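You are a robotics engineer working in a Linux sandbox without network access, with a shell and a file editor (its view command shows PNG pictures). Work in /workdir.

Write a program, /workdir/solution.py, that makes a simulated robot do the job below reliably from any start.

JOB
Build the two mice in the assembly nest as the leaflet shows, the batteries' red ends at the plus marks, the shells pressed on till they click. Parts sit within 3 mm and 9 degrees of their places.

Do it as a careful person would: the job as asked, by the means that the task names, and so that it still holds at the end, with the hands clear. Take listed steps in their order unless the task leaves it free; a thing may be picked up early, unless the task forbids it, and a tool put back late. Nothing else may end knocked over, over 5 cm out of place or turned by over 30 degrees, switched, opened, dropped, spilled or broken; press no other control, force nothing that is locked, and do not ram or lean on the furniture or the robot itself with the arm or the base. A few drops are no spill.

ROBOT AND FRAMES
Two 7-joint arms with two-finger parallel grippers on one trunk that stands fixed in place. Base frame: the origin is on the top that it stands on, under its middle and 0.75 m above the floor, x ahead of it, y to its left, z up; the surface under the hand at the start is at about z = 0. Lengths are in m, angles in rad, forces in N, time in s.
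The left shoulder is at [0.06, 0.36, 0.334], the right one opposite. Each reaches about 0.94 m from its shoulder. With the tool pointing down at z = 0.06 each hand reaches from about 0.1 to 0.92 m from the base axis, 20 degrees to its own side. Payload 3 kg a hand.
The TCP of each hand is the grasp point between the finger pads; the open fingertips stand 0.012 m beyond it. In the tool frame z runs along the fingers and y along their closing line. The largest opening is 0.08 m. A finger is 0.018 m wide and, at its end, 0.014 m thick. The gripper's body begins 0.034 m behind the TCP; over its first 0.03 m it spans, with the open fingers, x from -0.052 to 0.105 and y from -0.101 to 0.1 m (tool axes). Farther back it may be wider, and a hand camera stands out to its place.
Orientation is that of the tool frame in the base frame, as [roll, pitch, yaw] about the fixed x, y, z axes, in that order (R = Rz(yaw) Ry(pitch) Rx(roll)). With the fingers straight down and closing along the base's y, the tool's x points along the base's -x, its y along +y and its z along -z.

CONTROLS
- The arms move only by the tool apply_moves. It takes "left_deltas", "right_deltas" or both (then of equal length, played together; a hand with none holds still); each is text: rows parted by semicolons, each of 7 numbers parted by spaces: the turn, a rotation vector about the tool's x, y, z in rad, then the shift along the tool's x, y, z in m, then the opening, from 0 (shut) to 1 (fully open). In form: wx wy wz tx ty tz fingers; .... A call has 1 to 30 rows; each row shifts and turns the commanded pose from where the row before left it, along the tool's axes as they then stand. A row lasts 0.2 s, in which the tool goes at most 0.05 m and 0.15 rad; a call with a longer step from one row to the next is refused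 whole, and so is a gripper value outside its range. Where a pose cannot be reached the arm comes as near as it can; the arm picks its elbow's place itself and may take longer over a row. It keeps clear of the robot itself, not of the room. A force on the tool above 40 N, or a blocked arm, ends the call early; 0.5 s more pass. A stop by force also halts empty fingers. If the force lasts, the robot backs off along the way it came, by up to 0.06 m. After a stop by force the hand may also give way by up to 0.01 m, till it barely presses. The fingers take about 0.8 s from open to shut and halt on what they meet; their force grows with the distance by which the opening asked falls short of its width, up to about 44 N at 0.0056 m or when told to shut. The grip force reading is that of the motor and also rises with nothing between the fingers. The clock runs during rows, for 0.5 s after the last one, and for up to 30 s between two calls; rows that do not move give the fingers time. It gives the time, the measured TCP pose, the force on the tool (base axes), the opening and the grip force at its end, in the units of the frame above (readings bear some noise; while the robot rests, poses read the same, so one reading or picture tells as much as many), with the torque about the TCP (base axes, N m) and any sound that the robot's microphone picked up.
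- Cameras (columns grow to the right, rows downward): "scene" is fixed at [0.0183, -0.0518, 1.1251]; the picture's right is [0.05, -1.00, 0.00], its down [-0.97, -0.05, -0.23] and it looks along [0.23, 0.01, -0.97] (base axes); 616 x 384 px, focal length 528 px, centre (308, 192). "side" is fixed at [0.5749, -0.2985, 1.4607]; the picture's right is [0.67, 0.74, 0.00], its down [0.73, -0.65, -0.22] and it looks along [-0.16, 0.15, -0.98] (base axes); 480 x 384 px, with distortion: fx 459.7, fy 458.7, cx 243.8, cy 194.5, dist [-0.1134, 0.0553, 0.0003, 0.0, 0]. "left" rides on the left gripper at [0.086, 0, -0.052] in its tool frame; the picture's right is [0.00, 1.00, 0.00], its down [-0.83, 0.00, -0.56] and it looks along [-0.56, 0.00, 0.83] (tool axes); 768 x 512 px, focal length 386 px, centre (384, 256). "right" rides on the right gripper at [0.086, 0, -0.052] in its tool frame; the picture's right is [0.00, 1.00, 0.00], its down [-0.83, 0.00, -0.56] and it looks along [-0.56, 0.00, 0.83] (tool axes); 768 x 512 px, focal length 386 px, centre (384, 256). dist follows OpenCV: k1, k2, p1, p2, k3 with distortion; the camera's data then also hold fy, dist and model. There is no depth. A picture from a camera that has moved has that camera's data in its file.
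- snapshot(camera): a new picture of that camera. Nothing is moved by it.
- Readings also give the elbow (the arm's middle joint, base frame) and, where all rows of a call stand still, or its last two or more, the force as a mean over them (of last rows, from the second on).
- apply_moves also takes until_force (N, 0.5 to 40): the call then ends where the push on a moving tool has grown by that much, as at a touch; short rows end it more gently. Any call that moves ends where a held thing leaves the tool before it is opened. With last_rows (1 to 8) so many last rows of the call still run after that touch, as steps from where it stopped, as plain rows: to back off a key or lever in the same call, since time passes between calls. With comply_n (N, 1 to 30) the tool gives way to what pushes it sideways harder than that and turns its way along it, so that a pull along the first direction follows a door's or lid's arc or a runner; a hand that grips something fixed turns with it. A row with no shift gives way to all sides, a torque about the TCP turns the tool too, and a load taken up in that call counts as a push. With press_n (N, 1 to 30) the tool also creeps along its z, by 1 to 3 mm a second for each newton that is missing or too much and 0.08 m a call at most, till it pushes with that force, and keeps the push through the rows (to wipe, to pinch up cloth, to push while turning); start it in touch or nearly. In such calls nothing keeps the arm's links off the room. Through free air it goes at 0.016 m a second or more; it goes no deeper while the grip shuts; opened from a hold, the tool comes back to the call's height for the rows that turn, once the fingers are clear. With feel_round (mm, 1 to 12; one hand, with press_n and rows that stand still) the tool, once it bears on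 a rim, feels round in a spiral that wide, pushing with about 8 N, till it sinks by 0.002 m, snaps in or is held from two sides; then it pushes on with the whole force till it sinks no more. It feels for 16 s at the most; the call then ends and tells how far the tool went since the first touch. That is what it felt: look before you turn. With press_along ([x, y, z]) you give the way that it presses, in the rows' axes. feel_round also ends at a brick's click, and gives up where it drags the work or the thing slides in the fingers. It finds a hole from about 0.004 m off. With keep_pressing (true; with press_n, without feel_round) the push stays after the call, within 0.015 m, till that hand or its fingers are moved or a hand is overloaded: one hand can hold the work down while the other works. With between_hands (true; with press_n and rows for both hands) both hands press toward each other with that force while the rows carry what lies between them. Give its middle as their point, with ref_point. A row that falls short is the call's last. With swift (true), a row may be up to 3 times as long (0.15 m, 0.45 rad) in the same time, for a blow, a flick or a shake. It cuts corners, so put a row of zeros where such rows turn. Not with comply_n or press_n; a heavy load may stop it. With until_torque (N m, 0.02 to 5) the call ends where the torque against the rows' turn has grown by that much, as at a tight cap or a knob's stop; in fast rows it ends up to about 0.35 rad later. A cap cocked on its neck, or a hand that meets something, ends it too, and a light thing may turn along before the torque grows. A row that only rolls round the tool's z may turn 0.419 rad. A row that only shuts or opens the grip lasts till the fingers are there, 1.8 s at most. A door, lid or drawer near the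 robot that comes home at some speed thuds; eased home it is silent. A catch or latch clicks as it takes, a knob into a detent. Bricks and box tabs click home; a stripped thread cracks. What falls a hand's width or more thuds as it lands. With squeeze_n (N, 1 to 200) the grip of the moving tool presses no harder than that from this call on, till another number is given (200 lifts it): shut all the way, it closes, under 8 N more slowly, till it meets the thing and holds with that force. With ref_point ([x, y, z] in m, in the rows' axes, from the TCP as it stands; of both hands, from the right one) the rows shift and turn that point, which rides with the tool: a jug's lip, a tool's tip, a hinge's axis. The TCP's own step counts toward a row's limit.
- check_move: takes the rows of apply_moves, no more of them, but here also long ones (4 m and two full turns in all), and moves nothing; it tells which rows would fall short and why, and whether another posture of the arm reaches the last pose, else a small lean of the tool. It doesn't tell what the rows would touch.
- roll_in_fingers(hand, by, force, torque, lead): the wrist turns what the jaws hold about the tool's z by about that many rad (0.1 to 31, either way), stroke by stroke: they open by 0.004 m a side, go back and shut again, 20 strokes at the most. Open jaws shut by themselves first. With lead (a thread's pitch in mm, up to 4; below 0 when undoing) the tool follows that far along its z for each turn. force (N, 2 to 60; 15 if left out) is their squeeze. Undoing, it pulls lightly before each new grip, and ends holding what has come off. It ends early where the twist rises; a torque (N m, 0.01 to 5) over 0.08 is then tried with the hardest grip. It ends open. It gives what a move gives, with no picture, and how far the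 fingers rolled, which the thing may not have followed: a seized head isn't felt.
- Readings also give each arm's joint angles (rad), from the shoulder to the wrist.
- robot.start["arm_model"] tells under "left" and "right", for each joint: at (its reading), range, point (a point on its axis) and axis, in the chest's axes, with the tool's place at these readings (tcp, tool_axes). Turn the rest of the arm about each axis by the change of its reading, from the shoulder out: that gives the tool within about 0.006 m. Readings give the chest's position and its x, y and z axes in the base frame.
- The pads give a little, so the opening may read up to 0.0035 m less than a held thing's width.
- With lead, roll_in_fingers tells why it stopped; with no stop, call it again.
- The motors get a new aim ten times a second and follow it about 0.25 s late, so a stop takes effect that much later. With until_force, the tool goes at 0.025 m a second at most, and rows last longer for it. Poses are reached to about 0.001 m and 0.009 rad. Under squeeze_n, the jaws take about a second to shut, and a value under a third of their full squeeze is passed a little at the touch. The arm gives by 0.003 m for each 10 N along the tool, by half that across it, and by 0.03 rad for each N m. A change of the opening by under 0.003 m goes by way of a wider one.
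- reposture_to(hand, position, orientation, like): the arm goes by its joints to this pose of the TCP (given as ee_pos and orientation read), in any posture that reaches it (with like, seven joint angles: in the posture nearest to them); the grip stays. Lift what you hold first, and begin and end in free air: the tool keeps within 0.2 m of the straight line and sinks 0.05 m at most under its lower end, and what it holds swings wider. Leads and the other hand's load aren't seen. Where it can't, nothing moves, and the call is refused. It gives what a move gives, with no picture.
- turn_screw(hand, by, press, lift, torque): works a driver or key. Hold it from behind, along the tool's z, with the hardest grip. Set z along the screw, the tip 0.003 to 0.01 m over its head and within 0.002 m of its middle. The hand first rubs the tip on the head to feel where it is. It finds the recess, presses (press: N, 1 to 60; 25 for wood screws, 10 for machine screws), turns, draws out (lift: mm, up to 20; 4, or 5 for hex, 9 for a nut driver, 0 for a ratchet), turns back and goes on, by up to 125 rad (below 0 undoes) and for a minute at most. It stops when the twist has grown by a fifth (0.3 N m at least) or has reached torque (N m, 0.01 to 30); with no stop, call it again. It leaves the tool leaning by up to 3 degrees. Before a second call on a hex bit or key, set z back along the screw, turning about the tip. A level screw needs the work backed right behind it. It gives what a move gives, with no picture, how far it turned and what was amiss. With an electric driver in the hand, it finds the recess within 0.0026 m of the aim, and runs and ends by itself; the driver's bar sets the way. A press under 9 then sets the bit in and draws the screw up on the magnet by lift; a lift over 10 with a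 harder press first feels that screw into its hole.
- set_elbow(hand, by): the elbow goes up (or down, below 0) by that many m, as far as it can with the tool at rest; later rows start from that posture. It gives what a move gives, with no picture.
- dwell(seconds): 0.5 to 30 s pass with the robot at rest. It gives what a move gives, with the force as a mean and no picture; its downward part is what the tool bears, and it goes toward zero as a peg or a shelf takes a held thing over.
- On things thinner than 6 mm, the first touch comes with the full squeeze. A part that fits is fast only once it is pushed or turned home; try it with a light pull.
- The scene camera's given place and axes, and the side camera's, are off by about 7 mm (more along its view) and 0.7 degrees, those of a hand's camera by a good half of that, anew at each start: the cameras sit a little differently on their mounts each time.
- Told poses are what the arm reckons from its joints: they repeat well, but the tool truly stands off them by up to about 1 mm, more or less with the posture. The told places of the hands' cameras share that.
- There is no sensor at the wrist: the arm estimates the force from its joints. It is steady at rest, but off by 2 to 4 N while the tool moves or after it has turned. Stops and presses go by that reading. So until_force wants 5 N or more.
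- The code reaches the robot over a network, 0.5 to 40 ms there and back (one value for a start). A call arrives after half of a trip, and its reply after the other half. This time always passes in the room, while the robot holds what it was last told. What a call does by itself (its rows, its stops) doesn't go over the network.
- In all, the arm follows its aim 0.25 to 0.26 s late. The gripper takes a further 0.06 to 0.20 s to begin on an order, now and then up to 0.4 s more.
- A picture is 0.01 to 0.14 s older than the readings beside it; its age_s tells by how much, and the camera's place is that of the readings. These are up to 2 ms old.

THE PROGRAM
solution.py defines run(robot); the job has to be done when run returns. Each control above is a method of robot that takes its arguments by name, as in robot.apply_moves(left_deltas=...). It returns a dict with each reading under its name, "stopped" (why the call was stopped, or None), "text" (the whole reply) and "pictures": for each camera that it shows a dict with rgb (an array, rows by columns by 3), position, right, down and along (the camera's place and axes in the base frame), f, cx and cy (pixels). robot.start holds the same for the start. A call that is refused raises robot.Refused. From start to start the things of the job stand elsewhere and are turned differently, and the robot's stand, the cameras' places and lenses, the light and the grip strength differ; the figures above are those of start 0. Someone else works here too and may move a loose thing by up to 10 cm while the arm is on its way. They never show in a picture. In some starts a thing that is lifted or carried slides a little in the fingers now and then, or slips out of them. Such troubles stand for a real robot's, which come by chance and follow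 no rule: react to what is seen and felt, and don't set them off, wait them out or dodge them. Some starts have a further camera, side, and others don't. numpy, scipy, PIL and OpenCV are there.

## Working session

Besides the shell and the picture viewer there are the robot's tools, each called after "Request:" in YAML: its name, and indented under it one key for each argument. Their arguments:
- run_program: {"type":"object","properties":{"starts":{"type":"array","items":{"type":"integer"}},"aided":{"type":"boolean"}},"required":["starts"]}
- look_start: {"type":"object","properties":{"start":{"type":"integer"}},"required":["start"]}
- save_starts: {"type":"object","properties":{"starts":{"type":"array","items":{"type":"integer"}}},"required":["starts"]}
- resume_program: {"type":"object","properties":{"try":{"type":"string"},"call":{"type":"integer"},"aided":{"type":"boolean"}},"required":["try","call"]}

Start 0 reads:
time_s: 0.0
left_ee_pos: [0.591, 0.2413, 0.2561]
left_orientation: [3.142, 0.0, 3.141]
left_force: [0.0, 0.0, 0.0]
left_wrist_torque: [0.0, 0.0, 0.0]
left_width: 0.08
left_grip_force: 0.1
left_joint angles: [0.141, 0.077, 0.08, 2.18, -0.007, 0.883, 0.225]
left_elbow: [0.1638, 0.3392, 0.6431]
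right_ee_pos: [0.5236, -0.3172, 0.3318]
right_orientation: [-3.141, 0.0, -3.141]
right_force: [0.0, 0.0, 0.0]
right_wrist_torque: [0.0, 0.0, 0.0]
right_width: 0.08
right_grip_force: 0.1
right_joint angles: [0.014, -0.243, 0.075, 2.34, 0.021, 1.044, 0.075]
right_elbow: [0.0641, -0.3538, 0.661]
chest position: [0.0001, 0.0, 0.3339]
chest axes: [[1.0, 0.0, 0.0], [0.0, 1.0, 0.0], [0.0, 0.0, 1.0]]
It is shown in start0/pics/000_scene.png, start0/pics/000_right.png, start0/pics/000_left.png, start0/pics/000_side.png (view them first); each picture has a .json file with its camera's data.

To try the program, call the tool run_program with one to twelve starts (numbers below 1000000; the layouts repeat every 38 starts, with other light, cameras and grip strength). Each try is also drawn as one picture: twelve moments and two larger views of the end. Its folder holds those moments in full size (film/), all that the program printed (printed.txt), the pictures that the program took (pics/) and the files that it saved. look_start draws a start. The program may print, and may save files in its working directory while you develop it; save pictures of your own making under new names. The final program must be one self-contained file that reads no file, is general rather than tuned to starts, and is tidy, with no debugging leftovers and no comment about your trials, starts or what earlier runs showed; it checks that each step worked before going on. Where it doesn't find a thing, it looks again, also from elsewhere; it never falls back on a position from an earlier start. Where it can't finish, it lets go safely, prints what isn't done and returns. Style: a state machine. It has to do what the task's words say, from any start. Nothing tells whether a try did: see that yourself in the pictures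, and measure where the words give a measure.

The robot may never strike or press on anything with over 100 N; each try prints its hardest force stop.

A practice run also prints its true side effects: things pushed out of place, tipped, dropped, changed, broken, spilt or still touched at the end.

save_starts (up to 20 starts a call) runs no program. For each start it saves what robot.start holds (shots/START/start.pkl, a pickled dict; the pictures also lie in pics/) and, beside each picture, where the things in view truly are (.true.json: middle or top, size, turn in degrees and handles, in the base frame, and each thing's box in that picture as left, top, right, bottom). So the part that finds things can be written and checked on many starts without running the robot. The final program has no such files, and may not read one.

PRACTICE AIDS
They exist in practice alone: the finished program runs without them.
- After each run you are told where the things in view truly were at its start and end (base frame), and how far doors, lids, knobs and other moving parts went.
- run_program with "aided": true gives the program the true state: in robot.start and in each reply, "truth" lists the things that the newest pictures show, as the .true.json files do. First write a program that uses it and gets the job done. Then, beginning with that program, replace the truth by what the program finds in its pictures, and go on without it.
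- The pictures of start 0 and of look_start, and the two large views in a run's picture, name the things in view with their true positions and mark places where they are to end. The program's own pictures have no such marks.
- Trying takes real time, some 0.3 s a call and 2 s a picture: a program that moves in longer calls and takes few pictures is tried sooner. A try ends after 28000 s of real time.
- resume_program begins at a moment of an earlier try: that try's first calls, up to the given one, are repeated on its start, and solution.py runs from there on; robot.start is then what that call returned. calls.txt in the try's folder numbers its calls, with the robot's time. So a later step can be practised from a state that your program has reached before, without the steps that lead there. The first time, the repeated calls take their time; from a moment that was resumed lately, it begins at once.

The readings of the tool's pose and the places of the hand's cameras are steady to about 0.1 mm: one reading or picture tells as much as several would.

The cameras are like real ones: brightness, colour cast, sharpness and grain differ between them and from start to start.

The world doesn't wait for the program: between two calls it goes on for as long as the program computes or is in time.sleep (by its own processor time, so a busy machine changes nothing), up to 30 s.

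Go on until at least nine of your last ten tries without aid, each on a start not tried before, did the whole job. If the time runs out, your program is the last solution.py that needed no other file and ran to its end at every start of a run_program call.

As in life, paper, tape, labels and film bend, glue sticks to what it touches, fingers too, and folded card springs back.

```bash
cd /workdir; ls -laR . | head -60; cat start0/pics/*.json | head -200; nproc; free -g; python3 -V; pip list 2>/dev/null
```

```text
.:
total 16
drwxr-xr-x  4 agent agent 4096 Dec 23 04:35 .
drwxr-xr-x 22 root  root  4096 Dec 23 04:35 ..
drwxr-xr-x  2 agent agent 4096 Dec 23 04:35 pics
drwxr-xr-x  3 agent agent 4096 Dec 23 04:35 start0

./pics:
total 8
drwxr-xr-x 2 agent agent 4096 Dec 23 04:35 .
drwxr-xr-x 4 agent agent 4096 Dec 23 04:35 ..

./start0:
total 12
drwxr-xr-x 3 agent agent 4096 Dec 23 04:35 .
drwxr-xr-x 4 agent agent 4096 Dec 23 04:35 ..
drwxr-xr-x 2 agent agent 4096 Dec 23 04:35 pics

./start0/pics:
total 1436
drwxr-xr-x 2 agent agent   4096 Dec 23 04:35 .
drwxr-xr-x 3 agent agent   4096 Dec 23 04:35 ..
-rw-r--r-- 1 agent agent    197 Jan  1  1970 000_left.json
-rw-r--r-- 1 agent agent 386503 Jan  1  1970 000_left.png
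-rw-r--r-- 1 agent agent    195 Jan  1  1970 000_right.json
-rw-r--r-- 1 agent agent 386365 Jan  1  1970 000_right.png
-rw-r--r-- 1 agent agent    198 Jan  1  1970 000_scene.json
-rw-r--r-- 1 agent agent 408980 Jan  1  1970 000_scene.png
-rw-r--r-- 1 agent agent    273 Jan  1  1970 000_side.json
-rw-r--r-- 1 agent agent 256104 Jan  1  1970 000_side.png
{"position": [0.5035, 0.2418, 0.3084], "right": [-0.0008, 1.0, -0.0012], "down": [0.8276, 0.0014, 0.5614], "along": [0.5614, -0.0006, -0.8276], "f": 385.6, "cx": 384.0, "cy": 256.0, "age_s": 0.124}{"position": [0.4369, -0.3163, 0.383], "right": [-0.0008, 1.0, -0.0007], "down": [0.828, 0.0011, 0.5607], "along": [0.5607, -0.0002, -0.828], "f": 385.6, "cx": 384.0, "cy": 256.0, "age_s": 0.122}{"position": [0.0183, -0.0518, 1.1251], "right": [0.0487, -0.9988, 0.0], "down": [-0.9715, -0.0473, -0.2322], "along": [0.232, 0.0113, -0.9727], "f": 527.5, "cx": 308.0, "cy": 192.0, "age_s": 0.114}{"position": [0.5749, -0.2985, 1.4607], "right": [0.6677, 0.7444, 0.0], "down": [0.7262, -0.6514, -0.2199], "along": [-0.1637, 0.1468, -0.9755], "f": 459.7, "cx": 243.8, "cy": 194.5, "fy": 458.7, "dist": [-0.1134, 0.0553, 0.0003, 0.0, 0], "model": "radial", "age_s": 0.103}2
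               total        used        free      shared  buff/cache   available
Mem:               3           0           3           0           0           3
Swap:              0           0           0
Python 3.13.15
```

View /workdir/start0/pics/000_scene.png

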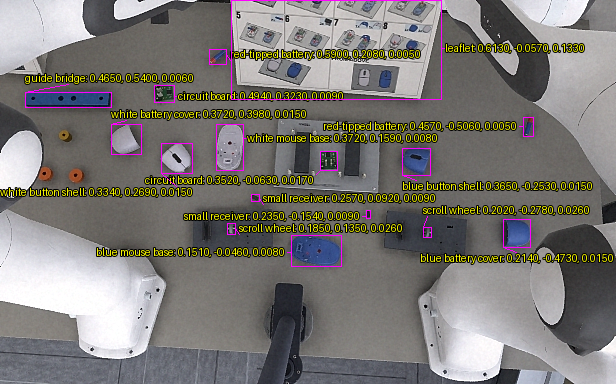

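View /workdir/start0/pics/000_right.png

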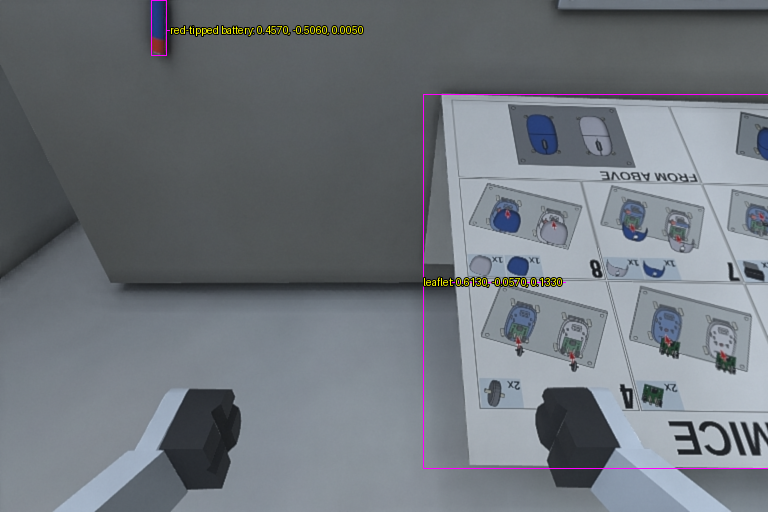

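View /workdir/start0/pics/000_left.png

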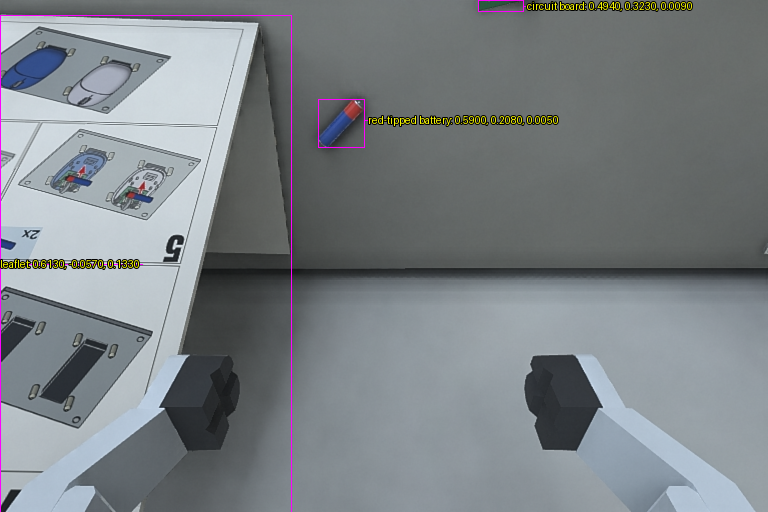

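View /workdir/start0/pics/000_side.png

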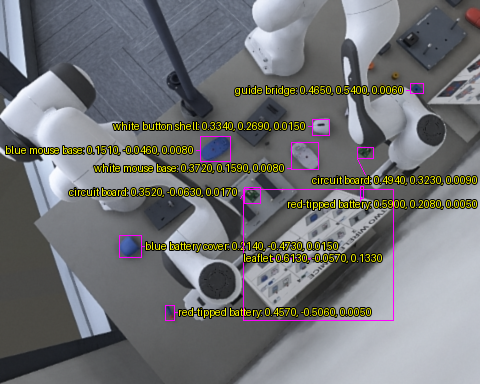

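Request:
save_starts:
  starts: [0,1,2,3,4,5,6,7,8,9,10,11,12,13,14,15,16,17,18,19]

```text
shots/0: start.pkl, pics/000_scene.true.json, pics/000_right.true.json, pics/000_left.true.json, pics/000_side.true.json
shots/1: start.pkl, pics/000_scene.true.json, pics/000_right.true.json, pics/000_left.true.json, pics/000_side.true.json
shots/2: start.pkl, pics/000_scene.true.json, pics/000_right.true.json, pics/000_left.true.json, pics/000_side.true.json
shots/3: start.pkl, pics/000_scene.true.json, pics/000_right.true.json, pics/000_left.true.json, pics/000_side.true.json
shots/4: start.pkl, pics/000_scene.true.json, pics/000_right.true.json, pics/000_left.true.json, pics/000_side.true.json
shots/5: start.pkl, pics/000_scene.true.json, pics/000_right.true.json, pics/000_left.true.json, pics/000_side.true.json
shots/6: start.pkl, pics/000_scene.true.json, pics/000_right.true.json, pics/000_left.true.json, pics/000_side.true.json
shots/7: start.pkl, pics/000_scene.true.json, pics/000_right.true.json, pics/000_left.true.json, pics/000_side.true.json
shots/8: start.pkl, pics/000_scene.true.json, pics/000_right.true.json, pics/000_left.true.json, pics/000_side.true.json
shots/9: start.pkl, pics/000_scene.true.json, pics/000_right.true.json, pics/000_left.true.json, pics/000_side.true.json
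shots/10: start.pkl, pics/000_scene.true.json, pics/000_right.true.json, pics/000_left.true.json, pics/000_side.true.json
shots/11: start.pkl, pics/000_scene.true.json, pics/000_right.true.json, pics/000_left.true.json, pics/000_side.true.json
shots/12: start.pkl, pics/000_scene.true.json, pics/000_right.true.json, pics/000_left.true.json, pics/000_side.true.json
shots/13: start.pkl, pics/000_scene.true.json, pics/000_right.true.json, pics/000_left.true.json, pics/000_side.true.json
shots/14: start.pkl, pics/000_scene.true.json, pics/000_right.true.json, pics/000_left.true.json, pics/000_side.true.json
shots/15: start.pkl, pics/000_scene.true.json, pics/000_right.true.json, pics/000_left.true.json, pics/000_side.true.json
shots/16: start.pkl, pics/000_scene.true.json, pics/000_right.true.json, pics/000_left.true.json, pics/000_side.true.json
shots/17: start.pkl, pics/000_scene.true.json, pics/000_right.true.json, pics/000_left.true.json, pics/000_side.true.json
shots/18: start.pkl, pics/000_scene.true.json, pics/000_right.true.json, pics/000_left.true.json, pics/000_side.true.json
shots/19: start.pkl, pics/000_scene.true.json, pics/000_right.true.json, pics/000_left.true.json, pics/000_side.true.json
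```

```bash
cd /workdir; ls -R shots | head -40; python3 -c "
import numpy, scipy, cv2, PIL; print(numpy.__version__, scipy.__version__, cv2.__version__, PIL.__version__)"; python3 -c "help('modules')" 2>/dev/null | tail -70; which gcc g++ cc
```

```text
shots:
0
1
10
11
12
13
14
15
16
17
18
19
2
3
4
5
6
7
8
9

shots/0:
pics
start.pkl

shots/0/pics:
000_left.json
000_left.png
000_left.true.json
000_right.json
000_right.png
000_right.true.json
000_scene.json
000_scene.png
000_scene.true.json
000_side.json
000_side.png
000_side.true.json

2.3.5 1.16.1 4.12.0 12.3.0
_blake2             _testclinic_limited gettext             shlex
_bz2                _testexternalinspection glfw                shutil
_codecs             _testimportmultiple glob                signal
_codecs_cn          _testinternalcapi   graphlib            site
_codecs_hk          _testlimitedcapi    grp                 smtplib
_codecs_iso2022     _testmultiphase     gzip                socket
_codecs_jp          _testsinglephase    hashlib             socketserver
_codecs_kr          _thread             heapq               sqlite3
_codecs_tw          _threading_local    hmac                sre_compile
_collections        _tokenize           html                sre_constants
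_collections_abc    _tracemalloc        http                sre_parse
_colorize           _typing             idlelib             ssl
_compat_pickle      _uuid               imaplib             stat
_compression        _warnings           importlib           statistics
_contextvars        _weakref            importlib_resources string
_csv                _weakrefset         inspect             stringprep
_ctypes             _xxtestfuzz         io                  struct
_ctypes_test        _zoneinfo           ipaddress           subprocess
_curses             abc                 itertools           symtable
_curses_panel       absl                json                sys
_datetime           antigravity         keyword             sysconfig
_dbm                argparse            linecache           syslog
_decimal            array               locale              tabnanny
_elementtree        ast                 logging             tarfile
_functools          asyncio             lzma                tempfile
_gdbm               atexit              mailbox             termios
_hashlib            base64              marshal             test
_heapq              bdb                 math                textwrap
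_imp                binascii            mimetypes           this
_interpchannels     bisect              mmap                threading
_interpqueues       builtins            modulefinder        time
_interpreters       bz2                 mujoco              timeit
_io                 cProfile            multiprocessing     tkinter
_ios_support        calendar            netrc               token
_json               cmath               ntpath              tokenize
_locale             cmd                 nturl2path          tomllib
_lsprof             code                numbers             trace
_lzma               codecs              numpy               traceback
_markupbase         codeop              opcode              tracemalloc
_md5                collections         operator            tty
_multibytecodec     colorsys            optparse            turtle
_multiprocessing    compileall          os                  turtledemo
_opcode             concurrent          pathlib             types
_opcode_metadata    configparser        pdb                 typing
_operator           contextlib          pickle              typing_extensions
_osx_support        contextvars         pickletools         unicodedata
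_pickle             copy                pkgutil             unittest
_posixshmem         copyreg             platform            urllib
_posixsubprocess    csv                 plistlib            uuid
_py_abc             ctypes              poplib              venv
_pydatetime         curses              posix               warnings
_pydecimal          cv2                 posixpath           wave
_pyio               dataclasses         pprint              weakref
_pylong             datetime            profile             webbrowser
_pyrepl             dbm                 pstats              wsgiref
_queue              decimal             pty                 xml
_random             difflib             pwd                 xmlrpc
_sha1               dis                 py_compile          xxlimited
_sha2               doctest             pyclbr              xxlimited_35
_sha3               email               pydoc               xxsubtype
_signal             encodings           pydoc_data          zipapp
_sitebuiltins       ensurepip           pyexpat             zipfile
_socket             enum                queue               zipimport
_sqlite3            errno               quopri              zipp
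_sre                etils               random              zlib
_ssl                faulthandler        re                  zoneinfo

Enter any module name to get more help.  Or, type "modules spam" to search
for modules whose name or summary contain the string "spam".
which: no gcc in (/usr/local/sbin:/usr/local/bin:/usr/sbin:/usr/bin:/sbin:/bin)
which: no g++ in (/usr/local/sbin:/usr/local/bin:/usr/sbin:/usr/bin:/sbin:/bin)
which: no cc in (/usr/local/sbin:/usr/local/bin:/usr/sbin:/usr/bin:/sbin:/bin)
```

Request:
save_starts:
  starts: [20,21,22,23,24,25,26,27,28,29,30,31,32,33,34,35,36,37]

```text
shots/20: start.pkl, pics/000_scene.true.json, pics/000_right.true.json, pics/000_left.true.json, pics/000_side.true.json
shots/21: start.pkl, pics/000_scene.true.json, pics/000_right.true.json, pics/000_left.true.json, pics/000_side.true.json
shots/22: start.pkl, pics/000_scene.true.json, pics/000_right.true.json, pics/000_left.true.json, pics/000_side.true.json
shots/23: start.pkl, pics/000_scene.true.json, pics/000_right.true.json, pics/000_left.true.json, pics/000_side.true.json
shots/24: start.pkl, pics/000_scene.true.json, pics/000_right.true.json, pics/000_left.true.json, pics/000_side.true.json
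shots/25: start.pkl, pics/000_scene.true.json, pics/000_right.true.json, pics/000_left.true.json, pics/000_side.true.json
shots/26: start.pkl, pics/000_scene.true.json, pics/000_right.true.json, pics/000_left.true.json, pics/000_side.true.json
shots/27: start.pkl, pics/000_scene.true.json, pics/000_right.true.json, pics/000_left.true.json, pics/000_side.true.json
shots/28: start.pkl, pics/000_scene.true.json, pics/000_right.true.json, pics/000_left.true.json, pics/000_side.true.json
shots/29: start.pkl, pics/000_scene.true.json, pics/000_right.true.json, pics/000_left.true.json, pics/000_side.true.json
shots/30: start.pkl, pics/000_scene.true.json, pics/000_right.true.json, pics/000_left.true.json, pics/000_side.true.json
shots/31: start.pkl, pics/000_scene.true.json, pics/000_right.true.json, pics/000_left.true.json, pics/000_side.true.json
shots/32: start.pkl, pics/000_scene.true.json, pics/000_right.true.json, pics/000_left.true.json, pics/000_side.true.json
shots/33: start.pkl, pics/000_scene.true.json, pics/000_right.true.json, pics/000_left.true.json, pics/000_side.true.json
shots/34: start.pkl, pics/000_scene.true.json, pics/000_right.true.json, pics/000_left.true.json, pics/000_side.true.json
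shots/35: start.pkl, pics/000_scene.true.json, pics/000_right.true.json, pics/000_left.true.json, pics/000_side.true.json
shots/36: start.pkl, pics/000_scene.true.json, pics/000_right.true.json, pics/000_left.true.json, pics/000_side.true.json
shots/37: start.pkl, pics/000_scene.true.json, pics/000_right.true.json, pics/000_left.true.json, pics/000_side.true.json
```

```bash
cd /workdir; cat shots/0/pics/000_scene.true.json; echo; python3 -c "
import pickle
d=pickle.load(open('shots/0/start.pkl','rb'))
for k,v in d.items():
    if k=='pictures':
        for c,p in v.items(): print(c,{a:(b.shape if a=='rgb' else b) for a,b in p.items()})
    else: print(k,':',v)
"
```

```text
{"time_s": 0.0, "things": [{"name": "white mouse base", "centre": [0.372, 0.159, 0.008], "size": [0.057, 0.106, 0.016], "yaw": -90.0, "tilt": 0, "foot_top_z": [0.0, 0.017], "box": [216, 124, 243, 170]}, {"name": "circuit board", "centre": [0.494, 0.323, 0.009], "size": [0.036, 0.041, 0.017], "yaw": 12.0, "tilt": 0, "foot_top_z": [0.0, 0.017], "box": [154, 85, 174, 102]}, {"name": "scroll wheel", "centre": [0.185, 0.135, 0.026], "size": [0.017, 0.021, 0.021], "yaw": -83.0, "tilt": 9, "foot_top_z": [0.014, 0.038], "box": [227, 223, 235, 234]}, {"name": "red-tipped battery", "centre": [0.59, 0.208, 0.005], "size": [0.044, 0.01, 0.01], "yaw": 135.0, "tilt": 0, "foot_top_z": [0.0, 0.01], "box": [209, 49, 226, 64]}, {"name": "small receiver", "centre": [0.257, 0.092, 0.009], "size": [0.016, 0.008, 0.018], "yaw": 69.0, "tilt": 0, "foot_top_z": [0.0, 0.019], "box": [251, 194, 259, 201]}, {"name": "blue mouse base", "centre": [0.151, -0.046, 0.008], "size": [0.057, 0.106, 0.016], "yaw": 172.0, "tilt": 0, "foot_top_z": [0.0, 0.017], "box": [291, 235, 341, 266]}, {"name": "circuit board", "centre": [0.352, -0.063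, 0.017], "size": [0.036, 0.041, 0.017], "yaw": 95.0, "tilt": 0, "foot_top_z": [0.008, 0.025], "box": [320, 151, 337, 170]}, {"name": "scroll wheel", "centre": [0.202, -0.278, 0.026], "size": [0.017, 0.021, 0.021], "yaw": -93.0, "tilt": 9, "foot_top_z": [0.014, 0.038], "box": [423, 227, 431, 237]}, {"name": "red-tipped battery", "centre": [0.457, -0.506, 0.005], "size": [0.044, 0.01, 0.01], "yaw": -18.0, "tilt": 0, "foot_top_z": [0.0, 0.01], "box": [523, 117, 533, 136]}, {"name": "small receiver", "centre": [0.235, -0.154, 0.009], "size": [0.016, 0.008, 0.018], "yaw": -171.0, "tilt": 0, "foot_top_z": [0.0, 0.019], "box": [366, 210, 370, 218]}, {"name": "white button shell", "centre": [0.334, 0.269, 0.015], "size": [0.057, 0.051, 0.03], "yaw": 136.0, "tilt": 0, "foot_top_z": [0.0, 0.03], "box": [161, 143, 192, 173]}, {"name": "white battery cover", "centre": [0.372, 0.398, 0.015], "size": [0.057, 0.054, 0.031], "yaw": -150.0, "tilt": 0, "foot_top_z": [0.0, 0.031], "box": [111, 124, 141, 154]}, {"name": "blue button shell", "centre": [0.365, -0.253, 0.015], "size": [0.057, 0.051, 0.03], "yaw": -14.0, "tilt": 0, "foot_top_z": [0.0, 0.03], "box": [402, 148, 430, 175]}, {"name": "blue battery cover", "centre": [0.214, -0.473, 0.015], "size": [0.057, 0.054, 0.031], "yaw": 1.0, "tilt": 0, "foot_top_z": [0.0, 0.031], "box": [503, 219, 530, 247]}, {"name": "leaflet", "centre": [0.613, -0.057, 0.133], "size": [0.42, 0.193, 0.265], "yaw": -92.0, "tilt": 0, "foot_top_z": [0.0, 0.265], "box": [231, 0, 441, 99]}, {"name": "guide bridge", "centre": [0.465, 0.54, 0.006], "size": [0.19, 0.032, 0.012], "yaw": -87.0, "tilt": 0, "foot_top_z": [0.0, 0.012], "box": [25, 92, 111, 107]}]}
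stopped : None
text : time_s: 0.0
left_ee_pos: [0.591, 0.2413, 0.2561]
left_orientation: [3.142, 0.0, 3.141]
left_force: [0.0, 0.0, 0.0]
left_wrist_torque: [0.0, 0.0, 0.0]
left_width: 0.08
left_grip_force: 0.1
left_joint angles: [0.141, 0.077, 0.08, 2.18, -0.007, 0.883, 0.225]
left_elbow: [0.1638, 0.3392, 0.6431]
right_ee_pos: [0.5236, -0.3172, 0.3318]
right_orientation: [-3.141, 0.0, -3.141]
right_force: [0.0, 0.0, 0.0]
right_wrist_torque: [0.0, 0.0, 0.0]
right_width: 0.08
right_grip_force: 0.1
right_joint angles: [0.014, -0.243, 0.075, 2.34, 0.021, 1.044, 0.075]
right_elbow: [0.0641, -0.3538, 0.661]
chest position: [0.0001, 0.0, 0.3339]
chest axes: [[1.0, 0.0, 0.0], [0.0, 1.0, 0.0], [0.0, 0.0, 1.0]]
time_s : 0.0
left_ee_pos : [0.591, 0.2413, 0.2561]
left_orientation : [3.142, 0.0, 3.141]
left_force : [0.0, 0.0, 0.0]
left_wrist_torque : [0.0, 0.0, 0.0]
left_width : 0.08
left_grip_force : 0.1
left_joint angles : [0.141, 0.077, 0.08, 2.18, -0.007, 0.883, 0.225]
left_elbow : [0.1638, 0.3392, 0.6431]
right_ee_pos : [0.5236, -0.3172, 0.3318]
right_orientation : [-3.141, 0.0, -3.141]
right_force : [0.0, 0.0, 0.0]
right_wrist_torque : [0.0, 0.0, 0.0]
right_width : 0.08
right_grip_force : 0.1
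right_joint angles : [0.014, -0.243, 0.075, 2.34, 0.021, 1.044, 0.075]
right_elbow : [0.0641, -0.3538, 0.661]
chest position : [0.0001, 0.0, 0.3339]
chest axes : [[1.0, 0.0, 0.0], [0.0, 1.0, 0.0], [0.0, 0.0, 1.0]]
scene {'position': array([ 0.0183, -0.0518,  1.1251]), 'right': array([ 0.0487, -0.9988,  0.    ]), 'down': array([-0.9715, -0.0473, -0.2322]), 'along': array([ 0.232 ,  0.0113, -0.9727]), 'f': 527.5, 'cx': 308.0, 'cy': 192.0, 'age_s': 0.114, 'rgb': (384, 616, 3)}
right {'position': array([ 0.4369, -0.3163,  0.383 ]), 'right': array([-8.e-04,  1.e+00, -7.e-04]), 'down': array([0.828 , 0.0011, 0.5607]), 'along': array([ 5.607e-01, -2.000e-04, -8.280e-01]), 'f': 385.6, 'cx': 384.0, 'cy': 256.0, 'age_s': 0.122, 'rgb': (512, 768, 3)}
left {'position': array([0.5035, 0.2418, 0.3084]), 'right': array([-8.0e-04,  1.0e+00, -1.2e-03]), 'down': array([0.8276, 0.0014, 0.5614]), 'along': array([ 5.614e-01, -6.000e-04, -8.276e-01]), 'f': 385.6, 'cx': 384.0, 'cy': 256.0, 'age_s': 0.124, 'rgb': (512, 768, 3)}
side {'position': array([ 0.5749, -0.2985,  1.4607]), 'right': array([0.6677, 0.7444, 0.    ]), 'down': array([ 0.7262, -0.6514, -0.2199]), 'along': array([-0.1637,  0.1468, -0.9755]), 'f': 459.7, 'cx': 243.8, 'cy': 194.5, 'fy': 458.7, 'dist': array([-0.1134,  0.0553,  0.0003,  0.    ,  0.    ]), 'model': 'radial', 'age_s': 0.103, 'rgb': (384, 480, 3)}
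arm_model : {'left': {'at': [0.14067, 0.07697, 0.07994, 2.18044, -0.0075, 0.88366, 0.2255], 'range': [[-2.86234, 2.86234], [-1.72788, 1.72788], [-2.86234, 2.86234], [0.10472, 3.03687], [-2.86234, 2.86234], [-0.57596, 3.12414], [-3.64774, 2.07694]], 'point': [[0.06, 0.36, 0.0], [0.06, 0.36, 0.0], [0.0841, 0.3566, 0.3151], [0.1643, 0.3386, 0.3088], [0.505, 0.2612, 0.1292], [0.505, 0.2612, 0.1292], [0.5908, 0.2415, 0.0223]], 'axis': [[0.0, 0.0, -1.0], [0.1403, 0.9901, 0.0], [-0.0762, 0.0108, -0.997], [0.2186, 0.9758, -0.0061], [-0.7539, 0.1729, 0.6338], [0.2233, 0.9748, -0.0003], [-0.0006, 0.0004, 1.0]], 'slides': [False, False, False, False, False, False, False], 'tcp': [0.5909, 0.2414, -0.0777], 'tool_axes': [[-1.0, -0.0003, -0.0006], [-0.0003, 1.0, -0.0004], [0.0006, -0.0004, -1.0]]}, 'right': {'at': [0.01344, -0.24243, 0.07522, 2.33979, 0.02094, 1.04388, 0.07575], 'range': [[-2.86234, 2.86234], [-1.72788, 1.72788], [-2.86234, 2.86234], [0.10472, 3.03687], [-2.86234, 2.86234], [-0.57596, 3.12414], [-3.64774, 2.07694]], 'point': [[0.06, -0.36, 0.0], [0.06, -0.36, 0.0], [-0.0159, -0.361, 0.3068], [0.0639, -0.3538, 0.3265], [0.4361, -0.3237, 0.2047], [0.4361, -0.3237, 0.2047], [0.5238, -0.317, 0.0977]], 'axis': [[0.0, 0.0, 1.0], [-0.0135, 0.9999, 0.0], [-0.2401, -0.0032, 0.9707], [-0.0863, 0.9961, -0.018], [0.8618, 0.0656, -0.503], [-0.0758, 0.9971, 0.0001], [-0.0001, 0.0001, -1.0]], 'slides': [False, False, False, False, False, False, False], 'tcp': [0.5238, -0.317, -0.0023], 'tool_axes': [[-1.0, -0.0001, 0.0001], [-0.0001, 1.0, 0.0001], [-0.0001, 0.0001, -1.0]]}}
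```

```bash
cd /workdir; mkdir -p dev v; cat > dev/common.py <<'E'
import pickle, json, glob, os, numpy as np, cv2
def load(s): return pickle.load(open(f'/workdir/shots/{s}/start.pkl','rb'))
def truth(s):
    out={}
    allt=[]
    for f in sorted(glob.glob(f'/workdir/shots/{s}/pics/*.true.json')):
        for t in json.load(open(f))['things']:
            k=(t['name'],tuple(t['centre'])) if 'centre' in t else (t['name'],)
            if k not in out: out[k]=t
    return list(out.values())
def save(name,rgb,scale=1,interp=cv2.INTER_CUBIC):
    if scale!=1: rgb=cv2.resize(rgb,None,fx=scale,fy=scale,interpolation=interp)
    cv2.imwrite('/workdir/v/'+name+'.png',rgb[...,::-1] if rgb.ndim==3 else rgb)
def tile(ims,cols):
    h=max(i.shape[0] for i in ims); w=max(i.shape[1] for i in ims)
    rows=(len(ims)+cols-1)//cols
    o=np.zeros((rows*h,cols*w,3),np.uint8)
    for k,i in enumerate(ims):
        if i.ndim==2: i=np.dstack([i]*3)
        o[k//cols*h:k//cols*h+i.shape[0],k%cols*w:k%cols*w+i.shape[1]]=i
    return o
def label(im,t):
    im=np.ascontiguousarray(im.copy()); cv2.putText(im,str(t),(4,16),cv2.FONT_HERSHEY_SIMPLEX,0.55,(255,255,0),2); return im
E
cd dev; python3 -c "
from common import *
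for b in range(0,38,9):
    save(f'scenes{b}',tile([label(load(s)['pictures']['scene']['rgb'],s) for s in range(b,min(b+9,38))],3))
save('s0',load(0)['pictures']['scene']['rgb'],3)
from collections import Counter
c=Counter()
for s in range(38):
    d=load(s); T=truth(s)
    c.update((t['name'],tuple(t.get('size',[]))) for t in T)
    print(s,list(d['pictures']),d['left_ee_pos'],d['right_ee_pos'],d['chest position'],np.round(d['pictures']['scene']['position'],2),d['pictures']['scene']['f'],d['pictures']['left']['f'],len(T))
for k in sorted(c): print(k,c[k])
"
```

```text
0 ['scene', 'right', 'left', 'side'] [0.591, 0.2413, 0.2561] [0.5236, -0.3172, 0.3318] [0.0001, 0.0, 0.3339] [ 0.02 -0.05  1.13] 527.5 385.6 16
1 ['scene', 'right', 'left', 'side'] [0.512, 0.4311, 0.3008] [0.557, -0.0566, 0.2857] [-0.0002, 0.0001, 0.334] [0.06 0.84 0.72] 465.4 385.6 16
2 ['scene', 'right', 'left', 'side'] [0.5976, 0.1159, 0.3096] [0.4476, -0.3121, 0.281] [0.0001, -0.0001, 0.334] [-0.1  -0.01  0.88] 238.5 385.6 16
3 ['scene', 'right', 'left', 'side'] [0.6055, 0.314, 0.2677] [0.6435, -0.2138, 0.2912] [0.0, -0.0001, 0.3342] [0.33 0.76 0.8 ] 442.4 385.6 16
4 ['scene', 'right', 'left', 'side'] [0.4951, 0.1542, 0.3101] [0.6068, -0.2336, 0.2646] [-0.0001, -0.0, 0.3341] [-0.11 -0.21  0.98] 456.2 385.6 16
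5 ['scene', 'right', 'left', 'side'] [0.4908, 0.3167, 0.3251] [0.6435, -0.1674, 0.3068] [-0.0, -0.0001, 0.3341] [0.28 1.2  1.05] 527.5 385.6 16
6 ['scene', 'right', 'left', 'side'] [0.4669, 0.2516, 0.3203] [0.6383, -0.2713, 0.3436] [-0.0001, 0.0002, 0.3339] [ 0.53 -0.6   0.86] 449.9 385.6 16
7 ['scene', 'right', 'left', 'side'] [0.4844, -0.0259, 0.2739] [0.37, -0.4518, 0.2545] [-0.0, -0.0, 0.3341] [-0.15  0.36  0.65] 527.5 385.6 16
8 ['scene', 'right', 'left', 'side'] [0.4865, 0.2178, 0.2723] [0.5692, -0.223, 0.2528] [-0.0001, -0.0, 0.3338] [0.34 0.69 0.79] 449.2 385.6 16
9 ['scene', 'right', 'left', 'side'] [0.6669, 0.1406, 0.3223] [0.451, -0.275, 0.2668] [0.0001, 0.0, 0.3339] [0.39 0.77 0.8 ] 415.9 385.6 16
10 ['scene', 'right', 'left', 'side'] [0.6692, 0.1582, 0.2868] [0.4791, -0.3149, 0.247] [-0.0001, -0.0001, 0.3338] [0.54 0.78 0.68] 417.7 385.6 16
11 ['scene', 'right', 'left', 'side'] [0.5567, 0.0586, 0.3404] [0.547, -0.3114, 0.3269] [-0.0001, -0.0001, 0.3342] [0.23 0.7  0.73] 457.3 385.6 16
12 ['scene', 'right', 'left', 'side'] [0.5487, 0.1089, 0.3037] [0.5435, -0.3309, 0.3283] [0.0, 0.0, 0.334] [-0.1   0.    0.88] 241.0 385.6 11
13 ['scene', 'right', 'left', 'side'] [0.552, 0.0927, 0.3111] [0.4715, -0.4489, 0.3334] [-0.0, -0.0001, 0.3339] [-0.09 -0.    0.88] 286.5 385.6 13
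14 ['scene', 'right', 'left', 'side'] [0.5531, 0.2778, 0.3446] [0.4767, -0.0887, 0.2558] [-0.0001, 0.0001, 0.334] [-0.05  0.97  0.75] 447.7 385.6 15
15 ['scene', 'right', 'left', 'side'] [0.5815, 0.2452, 0.3491] [0.5813, -0.306, 0.2962] [-0.0, 0.0001, 0.3341] [0.44 0.75 0.65] 432.5 385.6 16
16 ['scene', 'right', 'left', 'side'] [0.5153, 0.1788, 0.2771] [0.5189, -0.2561, 0.3184] [0.0, -0.0002, 0.334] [0.16 0.75 0.87] 481.8 385.6 16
17 ['scene', 'right', 'left', 'side'] [0.6093, 0.1657, 0.2606] [0.5157, -0.3342, 0.2777] [0.0004, 0.0001, 0.334] [0.31 0.68 0.77] 430.7 385.6 16
18 ['scene', 'right', 'left', 'side'] [0.5196, 0.1166, 0.3353] [0.5408, -0.355, 0.3492] [-0.0, -0.0001, 0.334] [-0.09  0.01  0.89] 251.3 385.6 16
19 ['scene', 'right', 'left', 'side'] [0.5659, 0.2291, 0.3256] [0.6333, -0.2187, 0.2642] [0.0, 0.0001, 0.334] [0.5  0.78 1.26] 527.5 385.6 15
20 ['scene', 'right', 'left', 'side'] [0.5321, -0.1072, 0.2996] [0.3963, -0.492, 0.2577] [0.0001, 0.0001, 0.3341] [-0.18  0.16  0.93] 468.8 385.6 16
21 ['scene', 'right', 'left', 'side'] [0.5726, 0.3252, 0.2721] [0.5751, -0.2149, 0.2452] [0.0001, 0.0002, 0.3341] [0.21 0.94 0.72] 453.1 385.6 16
22 ['scene', 'right', 'left', 'side'] [0.507, 0.3869, 0.3401] [0.5517, -0.0968, 0.2726] [0.0, -0.0001, 0.3341] [0.35 0.78 0.77] 424.1 385.6 16
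23 ['scene', 'right', 'left', 'side'] [0.5644, 0.2642, 0.246] [0.6186, -0.2387, 0.3116] [-0.0001, 0.0001, 0.334] [0.07 0.77 0.86] 461.3 385.6 16
24 ['scene', 'right', 'left', 'side'] [0.5121, 0.2273, 0.3409] [0.5066, -0.2345, 0.3123] [0.0001, 0.0001, 0.3341] [0.26 0.71 0.92] 421.5 385.6 16
25 ['scene', 'right', 'left', 'side'] [0.5253, 0.2187, 0.3122] [0.5298, -0.2551, 0.2656] [-0.0002, 0.0, 0.334] [0.27 0.77 0.72] 411.2 385.6 16
26 ['scene', 'right', 'left', 'side'] [0.5432, 0.2121, 0.3274] [0.5148, -0.1895, 0.2991] [0.0002, 0.0, 0.3342] [0.42 0.81 0.78] 388.4 385.6 15
27 ['scene', 'right', 'left', 'side'] [0.5502, 0.1809, 0.2817] [0.5496, -0.2545, 0.343] [-0.0002, 0.0001, 0.3338] [0.26 0.81 0.78] 363.0 385.6 14
28 ['scene', 'right', 'left', 'side'] [0.4838, -0.0354, 0.3227] [0.4657, -0.4844, 0.2892] [-0.0, -0.0001, 0.3341] [-0.34  0.38  1.12] 527.5 385.6 16
29 ['scene', 'right', 'left', 'side'] [0.504, 0.2254, 0.2788] [0.4695, -0.2306, 0.3373] [-0.0001, 0.0001, 0.3342] [0.07 0.77 0.67] 492.5 385.6 16
30 ['scene', 'right', 'left', 'side'] [0.5421, 0.1384, 0.3122] [0.4449, -0.3822, 0.2815] [0.0001, -0.0001, 0.3339] [0.42 0.51 0.96] 410.2 385.6 16
31 ['scene', 'right', 'left', 'side'] [0.588, 0.2508, 0.2623] [0.5745, -0.2739, 0.3285] [0.0001, 0.0, 0.3339] [ 0.38 -0.61  0.94] 507.7 385.6 16
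32 ['scene', 'right', 'left', 'side'] [0.5309, -0.0209, 0.3245] [0.429, -0.4906, 0.2648] [0.0, -0.0, 0.3341] [-0.1  -0.01  0.88] 277.8 385.6 14
33 ['scene', 'right', 'left', 'side'] [0.4815, 0.4685, 0.29] [0.4841, -0.0286, 0.2444] [0.0002, 0.0, 0.334] [0.23 1.32 0.82] 527.5 385.6 16
34 ['scene', 'right', 'left', 'side'] [0.5159, -0.0931, 0.2478] [0.4155, -0.544, 0.2982] [-0.0, 0.0, 0.334] [0.4  0.63 0.74] 410.5 385.6 16
35 ['scene', 'right', 'left', 'side'] [0.5302, 0.2722, 0.3353] [0.5978, -0.2962, 0.2465] [0.0001, 0.0, 0.3339] [0.47 0.86 0.68] 471.6 385.6 16
36 ['scene', 'right', 'left', 'side'] [0.6667, 0.0139, 0.296] [0.5124, -0.4339, 0.25] [-0.0, 0.0001, 0.3341] [-0.09  0.    0.89] 248.4 385.6 14
37 ['scene', 'right', 'left', 'side'] [0.5961, 0.2298, 0.2922] [0.4984, -0.2043, 0.3103] [-0.0001, 0.0, 0.3339] [-0.14  0.33  0.9 ] 527.5 385.6 16
('blue battery cover', (0.057, 0.054, 0.031)) 38
('blue button shell', (0.057, 0.051, 0.03)) 38
('blue mouse base', (0.057, 0.106, 0.016)) 38
('circuit board', (0.036, 0.041, 0.017)) 76
('guide bridge', (0.19, 0.032, 0.012)) 3
('leaflet', (0.42, 0.193, 0.265)) 38
('parts holder', (0.17, 0.08, 0.028)) 37
('red-tipped battery', (0.044, 0.01, 0.01)) 76
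('scroll wheel', (0.017, 0.021, 0.021)) 69
('small receiver', (0.016, 0.008, 0.018)) 64
('white battery cover', (0.057, 0.054, 0.031)) 38
('white button shell', (0.057, 0.051, 0.03)) 38
('white mouse base', (0.057, 0.106, 0.016)) 38
```

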